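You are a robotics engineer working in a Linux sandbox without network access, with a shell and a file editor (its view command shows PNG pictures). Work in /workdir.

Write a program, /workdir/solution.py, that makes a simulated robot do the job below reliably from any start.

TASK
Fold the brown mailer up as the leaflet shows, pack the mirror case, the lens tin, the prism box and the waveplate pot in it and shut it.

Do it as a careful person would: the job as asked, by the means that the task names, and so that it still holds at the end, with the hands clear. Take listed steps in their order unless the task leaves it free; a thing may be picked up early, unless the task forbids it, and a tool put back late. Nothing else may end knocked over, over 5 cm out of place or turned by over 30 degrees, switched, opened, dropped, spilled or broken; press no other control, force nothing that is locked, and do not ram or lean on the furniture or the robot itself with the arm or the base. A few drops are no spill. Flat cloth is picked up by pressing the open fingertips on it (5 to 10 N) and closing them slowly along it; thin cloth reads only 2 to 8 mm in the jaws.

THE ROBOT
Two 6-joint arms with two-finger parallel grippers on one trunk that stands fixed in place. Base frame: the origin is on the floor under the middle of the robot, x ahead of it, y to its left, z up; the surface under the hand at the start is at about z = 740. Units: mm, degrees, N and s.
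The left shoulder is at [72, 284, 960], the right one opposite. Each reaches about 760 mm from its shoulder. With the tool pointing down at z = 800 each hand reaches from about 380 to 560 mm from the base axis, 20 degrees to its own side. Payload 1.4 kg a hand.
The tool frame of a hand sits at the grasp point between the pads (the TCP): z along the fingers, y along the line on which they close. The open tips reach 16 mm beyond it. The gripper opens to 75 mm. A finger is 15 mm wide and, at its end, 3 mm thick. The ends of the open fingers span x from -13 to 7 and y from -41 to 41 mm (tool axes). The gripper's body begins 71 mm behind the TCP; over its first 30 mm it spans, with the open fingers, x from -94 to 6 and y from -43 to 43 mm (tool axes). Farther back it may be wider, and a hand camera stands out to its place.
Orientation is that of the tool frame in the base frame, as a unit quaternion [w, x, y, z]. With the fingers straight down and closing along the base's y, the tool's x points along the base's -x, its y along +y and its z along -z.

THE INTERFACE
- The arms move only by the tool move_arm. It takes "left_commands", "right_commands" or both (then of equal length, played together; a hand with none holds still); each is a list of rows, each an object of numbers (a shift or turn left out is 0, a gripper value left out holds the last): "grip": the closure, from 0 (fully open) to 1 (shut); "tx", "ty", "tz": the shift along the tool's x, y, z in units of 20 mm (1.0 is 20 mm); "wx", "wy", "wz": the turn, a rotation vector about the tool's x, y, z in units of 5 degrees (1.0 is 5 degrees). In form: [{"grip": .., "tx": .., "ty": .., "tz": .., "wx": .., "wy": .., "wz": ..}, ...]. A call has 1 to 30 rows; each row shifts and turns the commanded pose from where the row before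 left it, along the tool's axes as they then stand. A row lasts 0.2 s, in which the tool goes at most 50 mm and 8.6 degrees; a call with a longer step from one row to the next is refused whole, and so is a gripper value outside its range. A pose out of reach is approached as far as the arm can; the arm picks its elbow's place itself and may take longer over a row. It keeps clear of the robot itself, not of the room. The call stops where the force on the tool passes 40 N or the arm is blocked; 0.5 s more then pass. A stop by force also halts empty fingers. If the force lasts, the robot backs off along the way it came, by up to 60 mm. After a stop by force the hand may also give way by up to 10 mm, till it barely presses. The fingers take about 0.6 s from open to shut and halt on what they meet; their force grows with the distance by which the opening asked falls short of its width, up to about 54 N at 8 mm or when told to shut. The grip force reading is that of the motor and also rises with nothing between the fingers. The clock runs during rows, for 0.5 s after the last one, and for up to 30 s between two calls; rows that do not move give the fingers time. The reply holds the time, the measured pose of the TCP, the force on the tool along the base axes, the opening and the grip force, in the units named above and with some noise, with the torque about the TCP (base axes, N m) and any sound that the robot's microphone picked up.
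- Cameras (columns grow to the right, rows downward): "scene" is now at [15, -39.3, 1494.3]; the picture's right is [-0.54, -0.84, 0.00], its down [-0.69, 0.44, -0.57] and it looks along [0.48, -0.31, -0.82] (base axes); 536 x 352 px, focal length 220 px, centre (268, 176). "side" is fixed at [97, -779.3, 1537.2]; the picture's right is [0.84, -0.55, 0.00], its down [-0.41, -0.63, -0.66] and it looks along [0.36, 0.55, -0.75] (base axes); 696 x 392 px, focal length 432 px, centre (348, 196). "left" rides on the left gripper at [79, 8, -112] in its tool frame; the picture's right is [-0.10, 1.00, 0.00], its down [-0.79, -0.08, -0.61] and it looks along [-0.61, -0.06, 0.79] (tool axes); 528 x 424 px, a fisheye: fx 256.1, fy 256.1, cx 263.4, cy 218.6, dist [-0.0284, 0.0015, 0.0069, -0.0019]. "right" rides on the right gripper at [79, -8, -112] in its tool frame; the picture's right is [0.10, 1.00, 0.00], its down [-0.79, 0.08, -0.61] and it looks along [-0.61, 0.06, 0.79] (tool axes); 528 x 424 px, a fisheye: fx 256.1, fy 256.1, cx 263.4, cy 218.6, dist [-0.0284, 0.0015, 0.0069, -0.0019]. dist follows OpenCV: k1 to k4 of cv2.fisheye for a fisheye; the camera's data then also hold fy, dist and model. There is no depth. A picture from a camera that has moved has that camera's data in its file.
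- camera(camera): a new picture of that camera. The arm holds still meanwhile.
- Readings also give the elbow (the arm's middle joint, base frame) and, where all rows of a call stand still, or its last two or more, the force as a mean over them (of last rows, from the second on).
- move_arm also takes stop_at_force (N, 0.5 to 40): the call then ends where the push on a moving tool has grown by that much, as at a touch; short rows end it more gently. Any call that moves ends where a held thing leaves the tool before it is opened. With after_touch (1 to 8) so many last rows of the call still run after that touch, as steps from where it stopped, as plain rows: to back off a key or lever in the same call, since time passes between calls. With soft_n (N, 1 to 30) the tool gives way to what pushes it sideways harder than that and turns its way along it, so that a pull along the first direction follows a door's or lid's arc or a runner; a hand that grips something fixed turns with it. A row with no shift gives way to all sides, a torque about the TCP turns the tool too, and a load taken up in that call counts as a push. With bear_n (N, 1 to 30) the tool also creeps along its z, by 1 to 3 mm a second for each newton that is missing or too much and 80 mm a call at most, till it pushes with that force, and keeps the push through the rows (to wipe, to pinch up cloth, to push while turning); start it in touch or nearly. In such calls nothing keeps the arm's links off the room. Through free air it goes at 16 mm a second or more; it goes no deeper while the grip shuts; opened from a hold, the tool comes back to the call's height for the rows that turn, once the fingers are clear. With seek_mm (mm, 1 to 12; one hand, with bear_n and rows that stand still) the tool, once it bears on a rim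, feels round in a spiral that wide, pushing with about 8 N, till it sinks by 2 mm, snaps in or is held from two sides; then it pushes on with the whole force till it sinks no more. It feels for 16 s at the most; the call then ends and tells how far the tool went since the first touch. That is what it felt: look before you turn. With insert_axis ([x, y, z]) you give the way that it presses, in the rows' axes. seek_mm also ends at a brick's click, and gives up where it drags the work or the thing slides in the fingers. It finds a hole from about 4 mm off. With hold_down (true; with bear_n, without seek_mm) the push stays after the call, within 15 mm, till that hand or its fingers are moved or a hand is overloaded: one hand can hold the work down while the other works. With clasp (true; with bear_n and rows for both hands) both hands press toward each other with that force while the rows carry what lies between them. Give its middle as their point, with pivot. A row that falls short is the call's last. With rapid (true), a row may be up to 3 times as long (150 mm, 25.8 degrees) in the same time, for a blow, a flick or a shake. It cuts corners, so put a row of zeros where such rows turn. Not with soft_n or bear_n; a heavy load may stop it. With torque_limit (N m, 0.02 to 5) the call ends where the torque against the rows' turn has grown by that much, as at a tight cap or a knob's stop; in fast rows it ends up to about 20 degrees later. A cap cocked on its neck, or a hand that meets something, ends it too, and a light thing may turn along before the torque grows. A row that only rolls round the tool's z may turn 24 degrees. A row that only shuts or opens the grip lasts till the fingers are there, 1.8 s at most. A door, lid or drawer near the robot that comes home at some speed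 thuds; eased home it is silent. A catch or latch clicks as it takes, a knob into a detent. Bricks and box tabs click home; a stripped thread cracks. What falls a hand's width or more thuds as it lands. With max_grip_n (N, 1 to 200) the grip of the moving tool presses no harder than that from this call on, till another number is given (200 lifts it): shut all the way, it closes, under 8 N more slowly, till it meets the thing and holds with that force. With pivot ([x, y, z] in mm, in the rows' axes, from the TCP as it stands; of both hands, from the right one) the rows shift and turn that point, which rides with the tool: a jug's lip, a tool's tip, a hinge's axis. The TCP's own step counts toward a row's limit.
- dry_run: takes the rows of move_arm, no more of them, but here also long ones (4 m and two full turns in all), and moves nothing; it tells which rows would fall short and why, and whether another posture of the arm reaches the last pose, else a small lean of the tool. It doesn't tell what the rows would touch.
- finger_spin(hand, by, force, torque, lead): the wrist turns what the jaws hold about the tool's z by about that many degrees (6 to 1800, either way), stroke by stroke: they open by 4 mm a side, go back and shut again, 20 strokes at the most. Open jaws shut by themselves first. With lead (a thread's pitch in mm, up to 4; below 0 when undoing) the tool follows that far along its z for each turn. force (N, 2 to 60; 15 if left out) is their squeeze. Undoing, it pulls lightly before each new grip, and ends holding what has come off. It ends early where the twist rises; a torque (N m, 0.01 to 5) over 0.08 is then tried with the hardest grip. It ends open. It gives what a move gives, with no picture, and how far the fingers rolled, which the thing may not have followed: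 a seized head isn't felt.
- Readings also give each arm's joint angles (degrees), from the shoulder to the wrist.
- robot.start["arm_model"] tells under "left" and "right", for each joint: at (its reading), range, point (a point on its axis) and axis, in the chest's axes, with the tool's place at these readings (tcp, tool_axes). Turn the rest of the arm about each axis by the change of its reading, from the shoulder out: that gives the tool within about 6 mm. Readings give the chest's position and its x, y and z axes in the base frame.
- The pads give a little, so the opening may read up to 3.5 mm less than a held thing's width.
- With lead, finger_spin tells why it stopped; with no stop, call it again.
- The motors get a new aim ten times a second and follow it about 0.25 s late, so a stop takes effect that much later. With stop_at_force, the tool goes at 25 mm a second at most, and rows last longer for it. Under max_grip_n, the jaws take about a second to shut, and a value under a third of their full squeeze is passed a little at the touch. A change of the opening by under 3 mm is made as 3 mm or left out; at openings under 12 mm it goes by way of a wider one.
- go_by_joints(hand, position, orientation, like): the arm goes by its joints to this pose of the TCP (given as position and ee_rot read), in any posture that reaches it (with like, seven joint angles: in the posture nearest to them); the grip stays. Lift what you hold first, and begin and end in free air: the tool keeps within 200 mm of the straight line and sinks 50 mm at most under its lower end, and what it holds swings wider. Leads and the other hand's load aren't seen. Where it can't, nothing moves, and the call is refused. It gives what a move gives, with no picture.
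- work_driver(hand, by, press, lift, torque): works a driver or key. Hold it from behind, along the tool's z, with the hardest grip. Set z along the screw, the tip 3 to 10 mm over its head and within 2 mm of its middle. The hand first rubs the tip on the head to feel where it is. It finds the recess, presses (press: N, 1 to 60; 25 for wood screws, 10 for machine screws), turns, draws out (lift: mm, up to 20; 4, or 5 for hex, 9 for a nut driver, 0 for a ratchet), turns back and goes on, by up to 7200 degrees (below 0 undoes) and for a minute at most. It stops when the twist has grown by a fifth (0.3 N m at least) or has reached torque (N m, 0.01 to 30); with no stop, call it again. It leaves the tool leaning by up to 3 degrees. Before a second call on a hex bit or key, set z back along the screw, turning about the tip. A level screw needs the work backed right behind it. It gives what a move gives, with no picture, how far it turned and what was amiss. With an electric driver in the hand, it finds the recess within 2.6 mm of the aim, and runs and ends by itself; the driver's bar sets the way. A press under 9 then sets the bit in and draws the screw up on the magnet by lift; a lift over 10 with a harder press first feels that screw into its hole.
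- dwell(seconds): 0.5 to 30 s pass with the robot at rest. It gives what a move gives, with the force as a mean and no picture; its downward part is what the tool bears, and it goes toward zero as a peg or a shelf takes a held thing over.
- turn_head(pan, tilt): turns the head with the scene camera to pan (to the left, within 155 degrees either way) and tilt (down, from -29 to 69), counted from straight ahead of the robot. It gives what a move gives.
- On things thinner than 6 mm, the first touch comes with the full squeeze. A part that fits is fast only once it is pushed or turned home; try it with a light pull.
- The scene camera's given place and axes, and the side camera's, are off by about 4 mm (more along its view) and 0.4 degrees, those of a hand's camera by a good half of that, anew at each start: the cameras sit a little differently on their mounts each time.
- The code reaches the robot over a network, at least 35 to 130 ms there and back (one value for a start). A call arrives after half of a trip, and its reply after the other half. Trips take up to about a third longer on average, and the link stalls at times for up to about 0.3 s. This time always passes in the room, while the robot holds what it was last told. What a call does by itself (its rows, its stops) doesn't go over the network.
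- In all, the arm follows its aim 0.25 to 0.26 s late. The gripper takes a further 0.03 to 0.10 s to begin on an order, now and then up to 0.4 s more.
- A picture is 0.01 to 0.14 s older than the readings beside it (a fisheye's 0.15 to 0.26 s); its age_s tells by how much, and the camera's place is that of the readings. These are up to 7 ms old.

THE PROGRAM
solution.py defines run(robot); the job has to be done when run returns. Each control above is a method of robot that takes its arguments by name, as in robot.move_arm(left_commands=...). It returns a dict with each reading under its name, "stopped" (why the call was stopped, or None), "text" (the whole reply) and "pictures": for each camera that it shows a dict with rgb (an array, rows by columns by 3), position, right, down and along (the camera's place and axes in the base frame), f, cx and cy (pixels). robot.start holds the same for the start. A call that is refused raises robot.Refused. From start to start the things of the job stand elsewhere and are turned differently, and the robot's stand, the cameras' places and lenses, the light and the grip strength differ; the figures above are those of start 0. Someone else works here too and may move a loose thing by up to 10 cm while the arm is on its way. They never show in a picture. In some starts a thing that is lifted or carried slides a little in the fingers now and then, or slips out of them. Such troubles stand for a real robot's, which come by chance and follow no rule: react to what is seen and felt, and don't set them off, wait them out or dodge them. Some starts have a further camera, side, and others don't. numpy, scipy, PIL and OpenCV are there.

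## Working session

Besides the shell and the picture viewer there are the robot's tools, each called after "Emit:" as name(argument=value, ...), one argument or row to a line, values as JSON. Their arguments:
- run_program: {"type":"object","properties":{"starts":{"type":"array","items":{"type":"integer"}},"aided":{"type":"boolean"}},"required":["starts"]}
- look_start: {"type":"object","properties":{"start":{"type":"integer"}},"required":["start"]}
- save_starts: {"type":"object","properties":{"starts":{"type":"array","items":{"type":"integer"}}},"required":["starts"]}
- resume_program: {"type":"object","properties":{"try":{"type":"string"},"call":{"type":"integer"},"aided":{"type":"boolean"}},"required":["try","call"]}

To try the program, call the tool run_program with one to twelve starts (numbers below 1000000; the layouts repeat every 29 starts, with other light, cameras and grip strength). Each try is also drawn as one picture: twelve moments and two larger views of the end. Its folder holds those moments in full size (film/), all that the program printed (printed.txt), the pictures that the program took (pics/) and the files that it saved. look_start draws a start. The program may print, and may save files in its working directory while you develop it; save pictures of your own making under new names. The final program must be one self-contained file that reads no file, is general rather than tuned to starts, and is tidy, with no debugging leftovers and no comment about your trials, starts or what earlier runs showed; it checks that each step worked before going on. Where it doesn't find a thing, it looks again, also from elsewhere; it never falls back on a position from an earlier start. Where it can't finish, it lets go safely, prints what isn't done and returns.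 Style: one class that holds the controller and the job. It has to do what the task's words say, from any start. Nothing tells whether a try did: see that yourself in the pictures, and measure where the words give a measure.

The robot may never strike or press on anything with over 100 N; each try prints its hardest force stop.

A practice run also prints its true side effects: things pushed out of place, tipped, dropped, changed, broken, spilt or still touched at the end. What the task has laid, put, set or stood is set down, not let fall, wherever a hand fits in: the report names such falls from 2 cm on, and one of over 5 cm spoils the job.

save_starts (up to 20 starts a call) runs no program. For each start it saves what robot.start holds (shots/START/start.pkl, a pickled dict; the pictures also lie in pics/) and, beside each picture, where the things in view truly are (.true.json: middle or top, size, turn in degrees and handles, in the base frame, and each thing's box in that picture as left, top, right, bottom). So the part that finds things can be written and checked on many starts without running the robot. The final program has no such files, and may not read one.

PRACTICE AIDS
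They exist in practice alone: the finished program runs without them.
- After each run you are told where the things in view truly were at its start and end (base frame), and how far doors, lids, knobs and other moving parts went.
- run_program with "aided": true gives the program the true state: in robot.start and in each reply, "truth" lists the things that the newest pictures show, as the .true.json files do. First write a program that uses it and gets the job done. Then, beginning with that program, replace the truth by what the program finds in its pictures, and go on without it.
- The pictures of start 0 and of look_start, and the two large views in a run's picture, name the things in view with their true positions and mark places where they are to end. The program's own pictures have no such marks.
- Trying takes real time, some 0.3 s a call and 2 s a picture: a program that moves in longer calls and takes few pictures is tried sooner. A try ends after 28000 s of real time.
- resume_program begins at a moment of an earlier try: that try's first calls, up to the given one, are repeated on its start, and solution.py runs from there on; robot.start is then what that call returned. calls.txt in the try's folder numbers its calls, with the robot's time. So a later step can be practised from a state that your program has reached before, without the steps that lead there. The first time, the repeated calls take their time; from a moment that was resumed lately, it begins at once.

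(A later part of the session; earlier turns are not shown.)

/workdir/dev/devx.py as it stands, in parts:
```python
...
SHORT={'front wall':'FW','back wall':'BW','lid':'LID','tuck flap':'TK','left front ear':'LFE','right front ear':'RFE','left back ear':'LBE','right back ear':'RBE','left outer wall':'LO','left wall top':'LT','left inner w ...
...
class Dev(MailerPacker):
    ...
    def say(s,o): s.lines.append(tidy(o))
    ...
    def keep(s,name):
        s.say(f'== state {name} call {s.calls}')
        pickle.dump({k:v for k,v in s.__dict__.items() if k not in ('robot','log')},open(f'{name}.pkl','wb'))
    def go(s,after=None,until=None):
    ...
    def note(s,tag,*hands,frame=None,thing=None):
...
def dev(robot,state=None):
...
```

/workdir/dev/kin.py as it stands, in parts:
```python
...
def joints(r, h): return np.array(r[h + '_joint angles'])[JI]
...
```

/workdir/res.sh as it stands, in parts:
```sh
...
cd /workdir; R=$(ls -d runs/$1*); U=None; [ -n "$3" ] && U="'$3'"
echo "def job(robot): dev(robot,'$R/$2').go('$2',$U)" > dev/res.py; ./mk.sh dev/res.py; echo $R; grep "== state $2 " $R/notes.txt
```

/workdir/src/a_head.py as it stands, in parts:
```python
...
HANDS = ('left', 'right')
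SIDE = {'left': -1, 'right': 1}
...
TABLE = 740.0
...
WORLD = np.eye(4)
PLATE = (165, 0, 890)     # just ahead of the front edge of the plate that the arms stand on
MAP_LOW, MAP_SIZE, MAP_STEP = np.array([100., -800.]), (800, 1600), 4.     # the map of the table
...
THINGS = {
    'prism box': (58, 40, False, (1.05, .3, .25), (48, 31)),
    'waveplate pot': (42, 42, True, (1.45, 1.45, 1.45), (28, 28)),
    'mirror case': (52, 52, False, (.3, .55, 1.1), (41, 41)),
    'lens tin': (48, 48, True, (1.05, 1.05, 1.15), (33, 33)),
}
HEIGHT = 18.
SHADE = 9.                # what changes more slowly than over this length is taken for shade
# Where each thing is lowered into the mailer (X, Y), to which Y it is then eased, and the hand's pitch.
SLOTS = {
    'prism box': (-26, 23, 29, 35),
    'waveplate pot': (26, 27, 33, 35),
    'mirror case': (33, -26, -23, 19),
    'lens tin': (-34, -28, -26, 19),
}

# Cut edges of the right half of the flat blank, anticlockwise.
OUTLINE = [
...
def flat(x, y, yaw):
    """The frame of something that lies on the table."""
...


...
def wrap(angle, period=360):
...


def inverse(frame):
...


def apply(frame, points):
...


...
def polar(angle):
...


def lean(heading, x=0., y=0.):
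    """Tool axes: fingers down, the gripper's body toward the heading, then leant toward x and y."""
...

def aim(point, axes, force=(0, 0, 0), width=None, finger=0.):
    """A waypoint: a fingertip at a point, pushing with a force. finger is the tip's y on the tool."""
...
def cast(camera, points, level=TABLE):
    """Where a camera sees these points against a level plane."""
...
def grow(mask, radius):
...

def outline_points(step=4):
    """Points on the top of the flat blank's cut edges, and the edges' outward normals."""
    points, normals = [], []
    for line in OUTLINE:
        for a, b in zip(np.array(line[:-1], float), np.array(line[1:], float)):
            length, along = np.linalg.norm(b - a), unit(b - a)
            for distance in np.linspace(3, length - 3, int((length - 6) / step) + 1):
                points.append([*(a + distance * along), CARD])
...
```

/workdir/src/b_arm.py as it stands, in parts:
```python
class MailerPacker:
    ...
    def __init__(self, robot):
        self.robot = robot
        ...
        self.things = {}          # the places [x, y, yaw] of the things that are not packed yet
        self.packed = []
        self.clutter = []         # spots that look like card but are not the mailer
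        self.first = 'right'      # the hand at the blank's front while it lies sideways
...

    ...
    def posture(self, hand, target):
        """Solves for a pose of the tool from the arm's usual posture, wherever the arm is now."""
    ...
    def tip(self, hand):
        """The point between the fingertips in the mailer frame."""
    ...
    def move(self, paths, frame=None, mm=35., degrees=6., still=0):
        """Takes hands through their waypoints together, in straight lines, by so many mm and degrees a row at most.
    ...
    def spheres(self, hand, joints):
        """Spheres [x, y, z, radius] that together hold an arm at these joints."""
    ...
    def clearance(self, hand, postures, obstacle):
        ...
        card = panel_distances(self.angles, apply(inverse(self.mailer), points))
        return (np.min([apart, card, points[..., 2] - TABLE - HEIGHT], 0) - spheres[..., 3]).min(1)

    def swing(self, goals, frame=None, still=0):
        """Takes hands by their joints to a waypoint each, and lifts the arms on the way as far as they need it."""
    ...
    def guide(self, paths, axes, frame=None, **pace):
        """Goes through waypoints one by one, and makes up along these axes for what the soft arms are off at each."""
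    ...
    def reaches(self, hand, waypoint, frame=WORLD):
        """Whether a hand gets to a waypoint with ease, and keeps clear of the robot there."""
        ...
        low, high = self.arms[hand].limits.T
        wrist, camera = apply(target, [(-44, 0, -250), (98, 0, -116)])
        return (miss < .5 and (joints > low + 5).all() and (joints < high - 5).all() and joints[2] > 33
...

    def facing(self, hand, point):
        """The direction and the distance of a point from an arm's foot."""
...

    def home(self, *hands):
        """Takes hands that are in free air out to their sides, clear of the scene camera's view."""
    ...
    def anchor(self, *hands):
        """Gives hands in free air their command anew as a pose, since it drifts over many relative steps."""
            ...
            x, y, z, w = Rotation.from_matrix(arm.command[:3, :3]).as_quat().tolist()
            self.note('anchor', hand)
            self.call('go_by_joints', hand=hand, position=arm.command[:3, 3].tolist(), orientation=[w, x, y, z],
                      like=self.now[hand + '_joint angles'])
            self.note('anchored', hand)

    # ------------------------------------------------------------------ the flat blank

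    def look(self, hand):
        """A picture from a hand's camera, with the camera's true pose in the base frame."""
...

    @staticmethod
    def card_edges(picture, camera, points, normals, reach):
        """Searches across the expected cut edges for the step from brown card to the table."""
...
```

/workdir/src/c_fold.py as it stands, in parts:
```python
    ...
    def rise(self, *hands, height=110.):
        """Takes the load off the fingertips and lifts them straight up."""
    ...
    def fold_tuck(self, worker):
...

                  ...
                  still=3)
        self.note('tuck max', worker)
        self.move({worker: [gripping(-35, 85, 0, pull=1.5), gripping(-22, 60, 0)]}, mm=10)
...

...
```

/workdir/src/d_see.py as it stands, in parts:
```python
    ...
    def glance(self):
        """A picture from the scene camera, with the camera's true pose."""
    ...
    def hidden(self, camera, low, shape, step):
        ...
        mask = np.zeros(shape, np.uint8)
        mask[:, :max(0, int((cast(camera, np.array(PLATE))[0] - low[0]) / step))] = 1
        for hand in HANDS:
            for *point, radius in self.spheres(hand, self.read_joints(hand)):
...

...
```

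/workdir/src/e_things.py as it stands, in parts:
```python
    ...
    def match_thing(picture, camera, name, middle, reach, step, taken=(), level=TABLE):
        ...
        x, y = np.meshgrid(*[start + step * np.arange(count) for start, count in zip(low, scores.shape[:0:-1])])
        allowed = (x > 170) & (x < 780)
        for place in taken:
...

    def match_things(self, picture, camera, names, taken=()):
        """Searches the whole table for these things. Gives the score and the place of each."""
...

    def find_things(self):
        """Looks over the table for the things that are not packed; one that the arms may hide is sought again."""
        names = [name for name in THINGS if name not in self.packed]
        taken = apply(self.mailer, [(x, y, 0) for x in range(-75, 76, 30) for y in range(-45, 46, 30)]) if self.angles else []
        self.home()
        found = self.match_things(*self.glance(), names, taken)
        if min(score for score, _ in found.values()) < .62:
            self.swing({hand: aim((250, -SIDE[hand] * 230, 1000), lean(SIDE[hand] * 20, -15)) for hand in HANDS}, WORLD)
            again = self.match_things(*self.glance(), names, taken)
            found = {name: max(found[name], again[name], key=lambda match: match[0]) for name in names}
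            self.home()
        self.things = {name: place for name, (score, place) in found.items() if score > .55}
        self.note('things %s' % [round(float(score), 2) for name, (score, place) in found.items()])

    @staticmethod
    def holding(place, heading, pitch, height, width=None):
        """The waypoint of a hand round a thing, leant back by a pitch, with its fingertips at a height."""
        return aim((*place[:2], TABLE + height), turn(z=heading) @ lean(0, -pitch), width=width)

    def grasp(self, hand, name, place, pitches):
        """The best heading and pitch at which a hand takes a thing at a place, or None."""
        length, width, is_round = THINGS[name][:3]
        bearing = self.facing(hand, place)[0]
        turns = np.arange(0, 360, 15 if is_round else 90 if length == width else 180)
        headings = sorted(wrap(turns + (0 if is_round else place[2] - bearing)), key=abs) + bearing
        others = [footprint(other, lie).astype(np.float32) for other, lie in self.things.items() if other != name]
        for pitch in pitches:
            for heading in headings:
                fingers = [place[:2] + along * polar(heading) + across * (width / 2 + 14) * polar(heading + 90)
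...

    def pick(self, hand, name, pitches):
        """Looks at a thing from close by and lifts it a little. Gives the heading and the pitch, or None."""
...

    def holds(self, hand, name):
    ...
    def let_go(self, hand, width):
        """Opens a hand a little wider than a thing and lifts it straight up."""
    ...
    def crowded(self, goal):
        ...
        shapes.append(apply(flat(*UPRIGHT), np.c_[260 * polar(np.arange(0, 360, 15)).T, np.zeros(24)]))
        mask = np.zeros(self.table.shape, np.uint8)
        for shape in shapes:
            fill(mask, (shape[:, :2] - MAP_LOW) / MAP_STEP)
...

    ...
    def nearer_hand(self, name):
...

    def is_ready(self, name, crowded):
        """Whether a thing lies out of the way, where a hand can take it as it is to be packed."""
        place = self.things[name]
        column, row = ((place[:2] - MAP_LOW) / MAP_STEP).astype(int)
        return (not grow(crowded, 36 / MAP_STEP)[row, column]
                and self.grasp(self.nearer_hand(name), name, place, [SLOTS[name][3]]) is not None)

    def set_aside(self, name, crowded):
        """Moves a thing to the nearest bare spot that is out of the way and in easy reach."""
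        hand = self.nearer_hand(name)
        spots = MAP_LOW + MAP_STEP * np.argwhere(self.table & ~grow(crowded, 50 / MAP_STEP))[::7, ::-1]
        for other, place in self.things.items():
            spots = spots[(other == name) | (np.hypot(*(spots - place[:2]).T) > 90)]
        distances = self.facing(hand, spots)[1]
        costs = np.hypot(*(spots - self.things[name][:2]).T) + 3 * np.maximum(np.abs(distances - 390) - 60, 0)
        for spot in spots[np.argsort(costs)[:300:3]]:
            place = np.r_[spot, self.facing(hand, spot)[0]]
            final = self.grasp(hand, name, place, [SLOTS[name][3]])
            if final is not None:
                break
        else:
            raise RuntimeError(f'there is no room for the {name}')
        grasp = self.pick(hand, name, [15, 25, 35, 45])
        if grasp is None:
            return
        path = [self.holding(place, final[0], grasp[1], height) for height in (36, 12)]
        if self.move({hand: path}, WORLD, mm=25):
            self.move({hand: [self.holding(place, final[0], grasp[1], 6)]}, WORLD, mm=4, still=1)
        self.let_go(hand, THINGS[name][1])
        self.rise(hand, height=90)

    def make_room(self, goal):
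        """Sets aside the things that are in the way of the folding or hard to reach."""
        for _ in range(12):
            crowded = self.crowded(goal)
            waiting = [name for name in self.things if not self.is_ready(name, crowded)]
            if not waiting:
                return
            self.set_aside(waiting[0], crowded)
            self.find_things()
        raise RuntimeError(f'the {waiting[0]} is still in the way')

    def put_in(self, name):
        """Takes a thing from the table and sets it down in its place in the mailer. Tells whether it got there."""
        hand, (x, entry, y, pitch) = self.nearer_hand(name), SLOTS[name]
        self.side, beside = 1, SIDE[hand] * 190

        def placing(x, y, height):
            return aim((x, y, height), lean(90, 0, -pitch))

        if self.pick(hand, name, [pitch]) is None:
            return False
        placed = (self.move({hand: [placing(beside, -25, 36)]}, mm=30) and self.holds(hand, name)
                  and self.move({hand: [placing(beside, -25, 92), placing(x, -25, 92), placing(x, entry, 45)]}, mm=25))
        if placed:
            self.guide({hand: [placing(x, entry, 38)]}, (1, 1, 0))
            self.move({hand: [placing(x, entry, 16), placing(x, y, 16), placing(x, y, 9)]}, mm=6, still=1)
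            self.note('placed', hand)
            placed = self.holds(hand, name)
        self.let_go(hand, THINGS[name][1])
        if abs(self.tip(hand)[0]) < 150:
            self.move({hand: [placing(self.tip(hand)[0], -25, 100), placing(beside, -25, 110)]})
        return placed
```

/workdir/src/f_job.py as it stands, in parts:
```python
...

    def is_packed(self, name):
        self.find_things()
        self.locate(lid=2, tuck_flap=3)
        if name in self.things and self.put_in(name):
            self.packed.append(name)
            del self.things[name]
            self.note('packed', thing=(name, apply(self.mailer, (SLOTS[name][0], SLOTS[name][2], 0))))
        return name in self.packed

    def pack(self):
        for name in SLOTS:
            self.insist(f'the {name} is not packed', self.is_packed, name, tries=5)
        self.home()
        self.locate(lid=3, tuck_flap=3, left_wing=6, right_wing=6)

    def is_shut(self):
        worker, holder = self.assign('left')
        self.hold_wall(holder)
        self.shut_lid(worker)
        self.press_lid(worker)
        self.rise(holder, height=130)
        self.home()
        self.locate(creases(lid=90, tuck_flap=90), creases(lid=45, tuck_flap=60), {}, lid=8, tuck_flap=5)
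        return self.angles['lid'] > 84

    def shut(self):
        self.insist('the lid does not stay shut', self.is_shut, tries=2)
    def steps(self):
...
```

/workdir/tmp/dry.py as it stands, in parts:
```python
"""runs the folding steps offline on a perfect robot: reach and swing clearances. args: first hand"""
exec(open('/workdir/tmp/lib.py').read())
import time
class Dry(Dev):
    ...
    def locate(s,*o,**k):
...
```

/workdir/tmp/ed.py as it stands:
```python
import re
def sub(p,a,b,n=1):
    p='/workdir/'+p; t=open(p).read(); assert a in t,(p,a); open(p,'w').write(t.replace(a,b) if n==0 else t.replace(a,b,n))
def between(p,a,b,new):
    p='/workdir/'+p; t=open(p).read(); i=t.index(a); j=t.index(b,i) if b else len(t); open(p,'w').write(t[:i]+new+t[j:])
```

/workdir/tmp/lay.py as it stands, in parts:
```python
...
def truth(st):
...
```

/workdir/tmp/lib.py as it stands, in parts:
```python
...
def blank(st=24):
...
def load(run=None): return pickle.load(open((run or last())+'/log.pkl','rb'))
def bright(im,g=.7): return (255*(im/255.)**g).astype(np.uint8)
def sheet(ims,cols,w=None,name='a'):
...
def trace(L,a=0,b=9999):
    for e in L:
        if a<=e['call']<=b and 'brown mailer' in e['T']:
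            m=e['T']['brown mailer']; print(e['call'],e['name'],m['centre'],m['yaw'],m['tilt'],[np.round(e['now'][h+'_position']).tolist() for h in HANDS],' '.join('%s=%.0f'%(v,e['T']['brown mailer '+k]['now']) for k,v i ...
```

View /workdir/tmp/a.png

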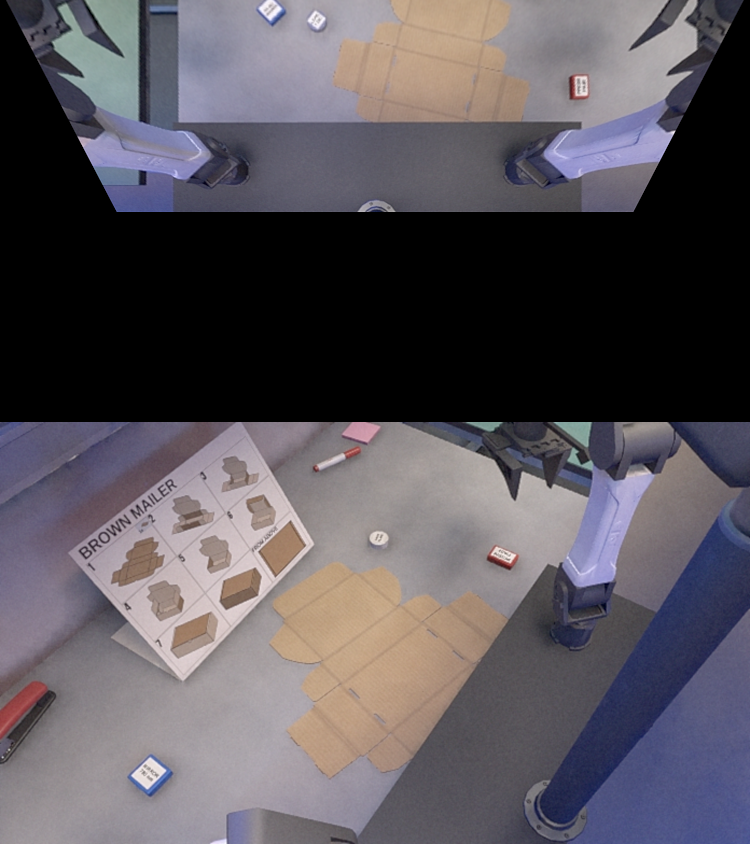

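```bash
cd /workdir && python3 - <<'E'
exec(open('tmp/ed.py').read())
sub('src/a_head.py',"PLATE = (165, 0, 890)     # just ahead of the front edge of the plate that the arms stand on",
"PLATE = np.array([(-200, -420, 860), (165, 420, 895)])     # a box round the plate that the arms stand on")
sub('src/a_head.py',"# Where each thing is lowered","PITCHES = (15, 25, 0, 35, 45, -15, -30)    # how a hand may lean to shift a thing, the best first\n# Where each thing is lowered")
sub('src/a_head.py',"# Cut edges of the right half","""# Views of the table for the left hand, when a thing is missing: x, y, z and heading.
SEARCH_VIEWS = [(310, 130, 900, 60), (310, 400, 900, -80), (420, 420, 900, 20), (450, 200, 900, 0)]

# Cut edges of the right half""")
sub('src/d_see.py',"""        mask[:, :max(0, int((cast(camera, np.array(PLATE))[0] - low[0]) / step))] = 1
""","""        mask[:, :max(0, int((cast(camera, PLATE[1])[0] - low[0]) / step))] = 1
""")
between('src/b_arm.py','        wrist, camera = apply(target','    def facing','''        wrist, spheres = apply(target, (-44, 0, -250)), self.spheres(hand, joints)[21:]
        return (miss < .5 and (joints > low + 5).all() and (joints < high - 5).all() and joints[2] > 33
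                and np.hypot(*(wrist - self.arms[hand].points[0])[:2]) > 190
                and (np.linalg.norm(spheres[:, :3] - np.clip(spheres[:, :3], *PLATE), axis=1) > spheres[:, 3]).all())

''')
sub('src/b_arm.py',"            self.note('anchor', hand)\n","")
sub('src/b_arm.py',"            self.note('anchored', hand)\n","")
sub('src/b_arm.py',"        self.packed = []\n","        self.parked = {}          # where things have been set aside\n        self.packed = []\n")
sub('src/e_things.py',"(x > 170) & (x < 780)","(x > 140) & (x < 780)")
between('src/e_things.py','    def find_things','    @staticmethod\n    def holding','''    def find_things(self):
        """Looks over the table for the things that are not packed, and seeks those it misses from other places."""
        names, found = [name for name in THINGS if name not in self.packed], {}
        inside = list(apply(self.mailer, [(x, y, 0) for x in range(-75, 76, 30) for y in range(-45, 46, 30)])) if self.angles else []

        def search(picture, camera):
            missing = [name for name in names if name not in found]
            matches = self.match_things(picture, camera, missing, inside + list(found.values()))
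            found.update({name: place for name, (score, place) in matches.items() if score > .55})
            self.note('things %s' % {name[:4]: round(float(score), 2) for name, (score, place) in matches.items()})
            return len(found) == len(names)

        self.home()
        if not search(*self.glance()):
            self.swing({hand: aim((250, -SIDE[hand] * 230, 1000), lean(SIDE[hand] * 20, -15)) for hand in HANDS}, WORLD)
            complete = search(*self.glance())
            self.home()
            for (x, y, z, heading), hand in product(SEARCH_VIEWS, HANDS):
                if not complete:
                    self.swing({hand: aim((x, -SIDE[hand] * y, z), lean(-SIDE[hand] * heading))}, WORLD, still=2)
                    complete = search(*self.look(hand))
                    self.home(hand)
        self.things = found

''')
between('src/e_things.py','        for pitch in pitches:\n            for heading in headings','    def pick','''        for pitch, heading in product(pitches, headings):
            ahead, across = polar(heading), polar(heading + 90)
            low_parts = [(place[:2] + along * ahead + side * (width / 2 + 14) * across, 7) for along in (-10, 0, 10) for side in (-1, 1)]
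            if not -20 < pitch < 40:
                low_parts.append((place[:2] - 3.5 * pitch * ahead, 45))
            if (all(cv2.pointPolygonTest(other, spot.tolist(), True) < -room for other in others for spot, room in low_parts)
                    and self.can_hold(hand, place, heading, pitch)):
                return heading, pitch
        return None

    def can_hold(self, hand, place, heading, pitch):
        return all(self.reaches(hand, self.holding(place, heading, pitch, height)) for height in (7, 90))

''')
between('src/e_things.py','    def is_ready','    def put_in','''    def is_ready(self, name, crowded):
        """Whether a thing lies out of the way, where a hand can take it as it is to be packed."""
        place = self.things[name]
        column, row = ((place[:2] - MAP_LOW) / MAP_STEP).astype(int)
        parked = name in self.parked and np.hypot(*(place - self.parked[name])[:2]) < 25
        return ((parked or not grow(crowded, 36 / MAP_STEP)[row, column])
                and self.grasp(self.nearer_hand(name), name, place, [SLOTS[name][3]]) is not None)

    def parking(self, hand, name, pitch, crowded):
        """The nearest bare place that is out of the way, in reach at this pitch and handy for packing, or None."""
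        spots = MAP_LOW + MAP_STEP * np.argwhere(self.table & ~grow(crowded, 50 / MAP_STEP))[::7, ::-1]
        for other, place in self.things.items():
            spots = spots[(other == name) | (np.hypot(*(spots - place[:2]).T) > 90)]
        distances = self.facing(hand, spots)[1]
        costs = np.hypot(*(spots - self.things[name][:2]).T) + 3 * np.maximum(np.abs(distances - 385 - pitch / 2) - 50, 0)
        for twist, spot in product((0, 45, -45), spots[np.argsort(costs)[:400:5]]):
            place = np.r_[spot, self.facing(hand, spot)[0] + twist]
            if self.can_hold(hand, place, place[2], pitch) and self.grasp(hand, name, place, [SLOTS[name][3]]):
                return place
        return None

    def arc(self, hand, start, end, pitch, height):
        """Waypoints that carry a thing round an arm's foot, from one place [x, y, heading] to another."""
        foot, ends = self.arms[hand].points[0][:2], []
        for place in (start, end):
            bearing, distance = self.facing(hand, place)
            ends.append((bearing, distance, wrap(place[2] - bearing)))
        return [self.holding(foot + distance * polar(bearing), bearing + twist, pitch, height)
                for bearing, distance, twist in np.linspace(*ends, 5)[1:]]

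    def set_aside(self, name, crowded):
        """Moves a thing to where it is out of the way and in easy reach."""
        hand = self.nearer_hand(name)
        grasp = self.pick(hand, name, PITCHES)
        if grasp is None:
            return
        start, pitch = np.r_[self.things[name][:2], grasp[0]], grasp[1]
        place = self.parking(hand, name, pitch, crowded)
        end = start if place is None else place
        if self.move({hand: self.arc(hand, start, end, pitch, 36) + [self.holding(end, end[2], pitch, 14)]}, WORLD, mm=25):
            self.move({hand: [self.holding(end, end[2], pitch, 6)]}, WORLD, mm=4, still=1)
            self.parked[name] = end
        self.let_go(hand, THINGS[name][1])
        self.rise(hand, height=90)
        if place is None:
            raise RuntimeError(f'there is no room for the {name}')

    def make_room(self, goal):
        """Sets aside the things that are in the way of the folding or hard to reach."""
        for turn_ in range(12):
            crowded = self.crowded(goal)
            waiting = [name for name in self.things if not self.is_ready(name, crowded)]
            if not waiting:
                return
            self.set_aside(waiting[turn_ % len(waiting)], crowded)
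            self.find_things()
        raise RuntimeError(f'the {waiting[0]} is still in the way')

''')
sub('src/e_things.py','for turn_ in range(12)','for attempt in range(12)')
sub('src/e_things.py','waiting[turn_ % len(waiting)]','waiting[attempt % len(waiting)]')
E
cat > tmp/g1.py <<'E'
exec(open('/workdir/tmp/lay.py').read().split("if __name__")[0])
import time
s=blank(0); t=time.time()
for st in range(29):
    T=truth(st); s.things={k:np.r_[T[k]['centre'][:2],T[k]['yaw']].astype(float) for k in THINGS}; o=[]
    for k,p in s.things.items():
        h=s.nearer_hand(k); g=s.grasp(h,k,p,PITCHES); r=s.grasp(h,k,p,[SLOTS[k][3]])
        if g is None or g[1]!=15 or r is None: o.append(f"{k[:4]} {p} "+('NONE' if g is None else f'h{wrap(g[0]):.0f} p{g[1]}')+('' if r else ' notready'))
    if o: print(st,o)
print(time.time()-t)
for (x,y,z,hd),h in product(SEARCH_VIEWS,HANDS): print(s.reaches(h,aim((x,-SIDE[h]*y,z),lean(-SIDE[h]*hd))),end=' ')
E
python3 tmp/g1.py
```

```text
1 ['pris [ 283. -267.   44.] h44 p15 notready']
3 ['wave [ 661. -354.  134.] h-5 p35']
6 ['pris [ 256. -434.  -64.] h-64 p15 notready']
8 ['pris [ 192. -333.   -9.] NONE notready']
10 ['lens [684. 326.  -7.] h2 p35 notready']
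12 ['mirr [642. 506. 175.] h-5 p35 notready']
17 ['lens [580. 131. -86.] h-18 p25']
18 ['lens [655. 394.  68.] h9 p35 notready']
21 ['wave [ 651. -539.  104.] h-22 p45 notready', 'lens [597. 184. 139.] h-12 p25']
22 ['pris [ 328. -357.  -18.] h-18 p15 notready']
25 ['pris [ 605. -293.   49.] h49 p25']
28 ['pris [ 264. -184.  167.] h-13 p-15 notready']
2.8042068481445312
True True True True True True True True 
```

```bash
cd /workdir && python3 - <<'E'
exec(open('tmp/lay.py').read().split("if __name__")[0])
s=blank(8); p=np.array([192.,-333,-9])
for hd in (-9,81,-99):
  for pitch in (-35,-30,-15,0,15,30):
   for z in (7,90):
    T=s.holding(p,hd,pitch,z).pose; j,m=s.posture('right',T); w=apply(T,(-44,0,-250)); S=s.spheres('right',j)[21:]
    if z==7 or pitch==-35: print(hd,pitch,z,j.round(),round(m,1),np.hypot(*(w-s.arms['right'].points[0])[:2]).round(),(np.linalg.norm(S[:,:3]-np.clip(S[:,:3],*PLATE),axis=1)-S[:,3]).min().round())
S=start(8); sheet([bright(v['rgb']) for k,v in S['pictures'].items() if k in('scene','right')],2,700)
E
```

```text
-9 -35 7 [-11.  43. 123.  50.  91.  -2.] 0.0 324.0 13.0
-9 -35 90 [-11.  27. 121.  66.  91.  -2.] 0.0 324.0 25.0
-9 -30 7 [-12.  38. 127.  45.  91.  -2.] 0.0 307.0 -0.0
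-9 -15 7 [-12.  23. 142.  31.  91.  -3.] 0.0 247.0 -21.0
-9 0 7 [-13.   7. 156.  16.  90.  -4.] 0.0 180.0 -22.0
-9 15 7 [-14.  -9. 171.   3.  89.  -5.] 0.0 110.0 -19.0
-9 30 7 [-18. -12. 174.   0.  85.  -8.] 5.8 42.0 -20.0
81 -35 7 [ 35.  32. 148.  26. 115. -41.] 0.0 223.0 7.0
81 -35 90 [ 35.  10. 146.  50. 115. -41.] 0.0 223.0 -36.0
81 -30 7 [ 32.  27. 152.  23. 112. -45.] 0.0 209.0 2.0
81 -15 7 [ 21.  11. 160.  16. 103. -59.] 0.0 168.0 -10.0
81 0 7 [  4.  -1. 165.  15.  90. -77.] 0.1 139.0 -18.0
81 15 7 [-16.  -3. 165.  20.  75. -97.] 0.0 141.0 -23.0
81 30 7 [ -33.    6.  159.   27.   64. -116.] 0.7 173.0 -27.0
-99 -35 7 [-57.  34. 143.  31.  68.  36.] 0.0 242.0 -7.0
-99 -35 90 [-57.  13. 142.  53.  68.  36.] 0.0 242.0 -36.0
-99 -30 7 [-55.  29. 147.  27.  70.  40.] 0.0 228.0 -18.0
-99 -15 7 [-46.  14. 157.  19.  78.  52.] 0.0 183.0 -32.0
-99 0 7 [-31.   1. 164.  15.  90.  68.] 0.0 147.0 -32.0
-99 15 7 [-12.  -4. 166.  17. 105.  87.] 0.0 136.0 -27.0
-99 30 7 [  8.   4. 162.  23. 119. 109.] 0.0 159.0 -22.0
```

View /workdir/tmp/a.png

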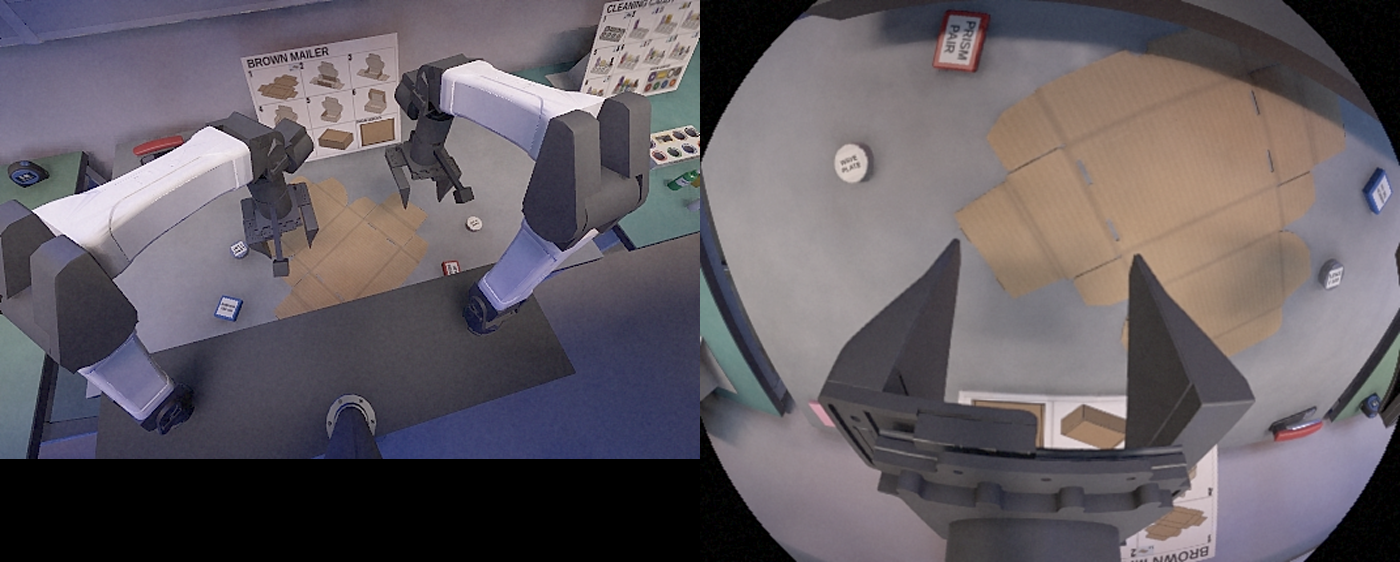

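```bash
cd /workdir && python3 - <<'E'
exec(open('tmp/ed.py').read())
sub('src/a_head.py',"(15, 25, 0, 35, 45, -15, -30)","(15, 25, 0, 35, 45, -15, -28, -36)")
sub('src/a_head.py',"def outline_points",'''def plate_distances(points):
    return np.linalg.norm(points - np.clip(points, *PLATE), axis=-1)


def outline_points''')
sub('src/b_arm.py',"(np.linalg.norm(spheres[:, :3] - np.clip(spheres[:, :3], *PLATE), axis=1) > spheres[:, 3]).all())","(plate_distances(spheres[:, :3]) > spheres[:, 3]).all())")
sub('src/b_arm.py',"np.min([apart, card, points[..., 2] - TABLE - HEIGHT], 0)","np.min([apart, card, plate_distances(points) + 20, points[..., 2] - TABLE - HEIGHT], 0)")
between('src/f_job.py','    def is_packed','    def pack(self)','''    def is_packed(self, name):
        """Puts a thing into the mailer. It counts as packed once it was let go over that and is not seen outside."""
        if name in self.things:
            self.locate(lid=2, tuck_flap=3)
            self.make_ready(name)
        went_in = name in self.things and self.put_in(name)
        if went_in:
            self.packed.append(name)
            self.note('packed', thing=(name, apply(self.mailer, (SLOTS[name][0], SLOTS[name][2], 0))))
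        self.find_things()
        if name in self.things and went_in:
            self.packed.remove(name)
        return name in self.packed

    def make_ready(self, name):
        """Shifts a thing that has come to lie where it cannot be taken for packing, or else its nearest neighbour."""
        crowded = self.swept_by([apply(self.mailer, [(x, y, 0) for x in (-200, 200) for y in (-150, 150)])])
        self.parked[name] = self.things[name]
        if not self.is_ready(name, crowded):
            place = self.things[name]
            for other in sorted(self.things, key=lambda other: np.hypot(*(self.things[other] - place)[:2])):
                if self.set_aside(other, crowded):
                    break
            self.find_things()

''')
sub('src/f_job.py','''    def pack(self):
''','''    def pack(self):
        self.find_things()
''')
sub('src/f_job.py','''is not packed', self.is_packed, name, tries=5)
        self.home()
''','''is not packed', self.is_packed, name, tries=5)
''')
sub('src/e_things.py','''        """Looks over the table for the things that are not packed, and seeks those it misses from other places."""
        names, found = [name for name in THINGS if name not in self.packed], {}
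''','''        """Looks for things outside the mailer, and seeks those that are neither seen nor packed from other places."""
        found = {}
''')
sub('src/e_things.py',"missing = [name for name in names if name not in found]","missing = [name for name in THINGS if name not in found]")
sub('src/e_things.py',"found.update({name: place for name, (score, place) in matches.items() if score > .55})","found.update({name: place for name, (score, place) in matches.items() if score > (.66 if name in self.packed else .55)})")
sub('src/e_things.py',"return len(found) == len(names)","return all(name in found or name in self.packed for name in THINGS)")
sub('src/e_things.py','''        mask = np.zeros(self.table.shape, np.uint8)
        for shape in shapes:''','''        return self.swept_by(shapes)

    def swept_by(self, shapes):
        mask = np.zeros(self.table.shape, np.uint8)
        for shape in shapes:''')
sub('src/e_things.py','''        """Moves a thing to where it is out of the way and in easy reach."""''','''        """Moves a thing to where it is out of the way and in easy reach. Tells whether it could take it."""''')
sub('src/e_things.py','''        if grasp is None:
            return
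        start, pitch''','''        if grasp is None:
            return False
        start, pitch''')
sub('src/e_things.py','''            raise RuntimeError(f'there is no room for the {name}')
''','''            raise RuntimeError(f'there is no room for the {name}')
        return True
''')
between('src/e_things.py','    def put_in',None,'''    def put_in(self, name):
        """Takes a thing from the table and sets it down in its place in the mailer. Tells whether it left the hand there."""
        hand, (x, entry, y, pitch) = self.nearer_hand(name), SLOTS[name]
        self.side, beside = 1, SIDE[hand] * 190

        def placing(x, y, height):
            return aim((x, y, height), lean(90, 0, -pitch))

        if self.pick(hand, name, [pitch]) is None:
            return False
        if (self.move({hand: [placing(beside, -25, 36)]}, mm=30) and self.holds(hand, name)
                and self.move({hand: [placing(beside, -25, 92), placing(x, -25, 92), placing(x, entry, 45)]}, mm=25)):
            self.guide({hand: [placing(x, entry, 38)]}, (1, 1, 0))
            self.move({hand: [placing(x, entry, 16), placing(x, y, 16), placing(x, y, 9)]}, mm=6, still=1)
            self.note('placed', hand)
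        self.let_go(hand, THINGS[name][1])
        inside = abs(self.tip(hand)[0]) < 150
        if inside:
            self.move({hand: [placing(self.tip(hand)[0], -25, 100), placing(beside, -25, 110)]})
        return inside
''')
E
cat > dev/e33.py <<'E'
def job(robot):
    s=dev(robot)
    for k in range(4):
        s.swing({h: aim((240, -SIDE[h] * 470, 970), lean(-SIDE[h] * 30), width=75) for h in HANDS}, WORLD)
        if k>=2: s.anchor(*HANDS)
        s.swing({h: aim((450, -SIDE[h] * 200, 860), lean(0,-20)) for h in HANDS}, WORLD, still=2)
        s.say(f'anchor test {k} '+' '.join(str(s.now[h+'_position']) for h in HANDS))
    s.go()
E
cat > tmp/sum.py <<'E'
"""condensed notes: python3 tmp/sum.py RUN [-v]"""
exec(open('/workdir/tmp/lib.py').read())
def nums(t): return [float(v) for v in re.findall(r'-?\d+\.?\d*',t)]
for d in sorted(glob.glob(f'/workdir/runs/{sys.argv[1]}*'),key=lambda d:int(d.split('start')[1])):
    if not os.path.exists(d+'/notes.txt'): print(d,'no notes'); continue
    lines=open(d+'/notes.txt').read().split('\n'); L=load(d); out=[]; seen={}; T=L[-1]['T']; steps=[]
    for l in lines:
        t=l.strip(); tag=t.split(' #')[0]
        if t.startswith('== state'): seen={}; steps.append(t.split()[-1]); continue
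        show=t.startswith(('ABORT','slipped','no view','anchor test','cal False')) or (t.startswith('!') and nums(t)[0]<-3)
        if t.startswith('>>') and 'heard: click, click' not in t: show=True; t=t.replace('; the commanded pose is now the measured one','').replace('approached as far as the arm can: ','').replace('(the readings are from after the stop)','')[:130]
        if t.startswith('fit'):
            dd=re.search(r'd=(\S+)',t); dd=nums(dd[1]) if dd else [0,0,0]
            show=nums(t)[0]<.86 or (steps and (np.hypot(*dd[:2])>6.5 or abs(dd[2])>2))
        if t.startswith('see'): show=nums(t)[0]<.56 or np.hypot(*nums(t)[1:3])>14
        if t.startswith('things'):
            k=re.findall(r"'(\w+)': ([\d.]+)",t); show=any(.5<float(v)<.66 for _,v in k)
        if tag in ('BW max','FW max','hook','tuck max','pressed','nudge'):
            seen[tag]=seen.get(tag,0)+1; show=seen[tag]>1
        if show: out.append(t[:170])
    o=f"== {os.path.basename(d)} t={L[-1]['now']['clock']:.0f} calls {L[-1]['call']} steps {','.join(steps)}"
    if 'brown mailer' in T:
        m=T['brown mailer']; M=inverse(flat(*m['centre'][:2],m['yaw']))
        o+='\n  '+' '.join(f"{v}={T['brown mailer '+k]['now']:.0f}" for k,v in SHORT.items() if 'brown mailer '+k in T and v[-1]!='E')+' | '+' '.join(f"{k[:4]}{apply(M,T[k]['centre']).round().astype(int).tolist()}"+(f"tilt{T[k]['tilt']}" if T[k]['tilt']>3 else '') for k in THINGS if k in T)
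    print(o); [print('   ',t) for t in out[:25]]
E
python3 tmp/dry.py 2>&1 | tail -32 | tr '\n' ';'; ./mk.sh dev/e33.py
```

```text
loosen 29;stand_back_wall 41;stand_front_wall 53;turn_mailer 59;tuck_ears 85;raise_sides 109;roll_first 120;roll_second 145;fold_wings 166;fold_flap 180;pack 180;    180 hold swing right gap 5 wanted 2 lifts (0, 0);shut 202;left time 2.045900821685791;loosen 29;stand_back_wall 41;stand_front_wall 53;turn_mailer 59;tuck_ears 85;raise_sides 109;roll_first 120;roll_second 145;fold_wings 166;fold_flap 180;pack 180;    180 hold swing right gap 5 wanted 2 lifts (0, 0);shut 202;right time 2.024761915206909;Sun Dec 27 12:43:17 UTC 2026
```

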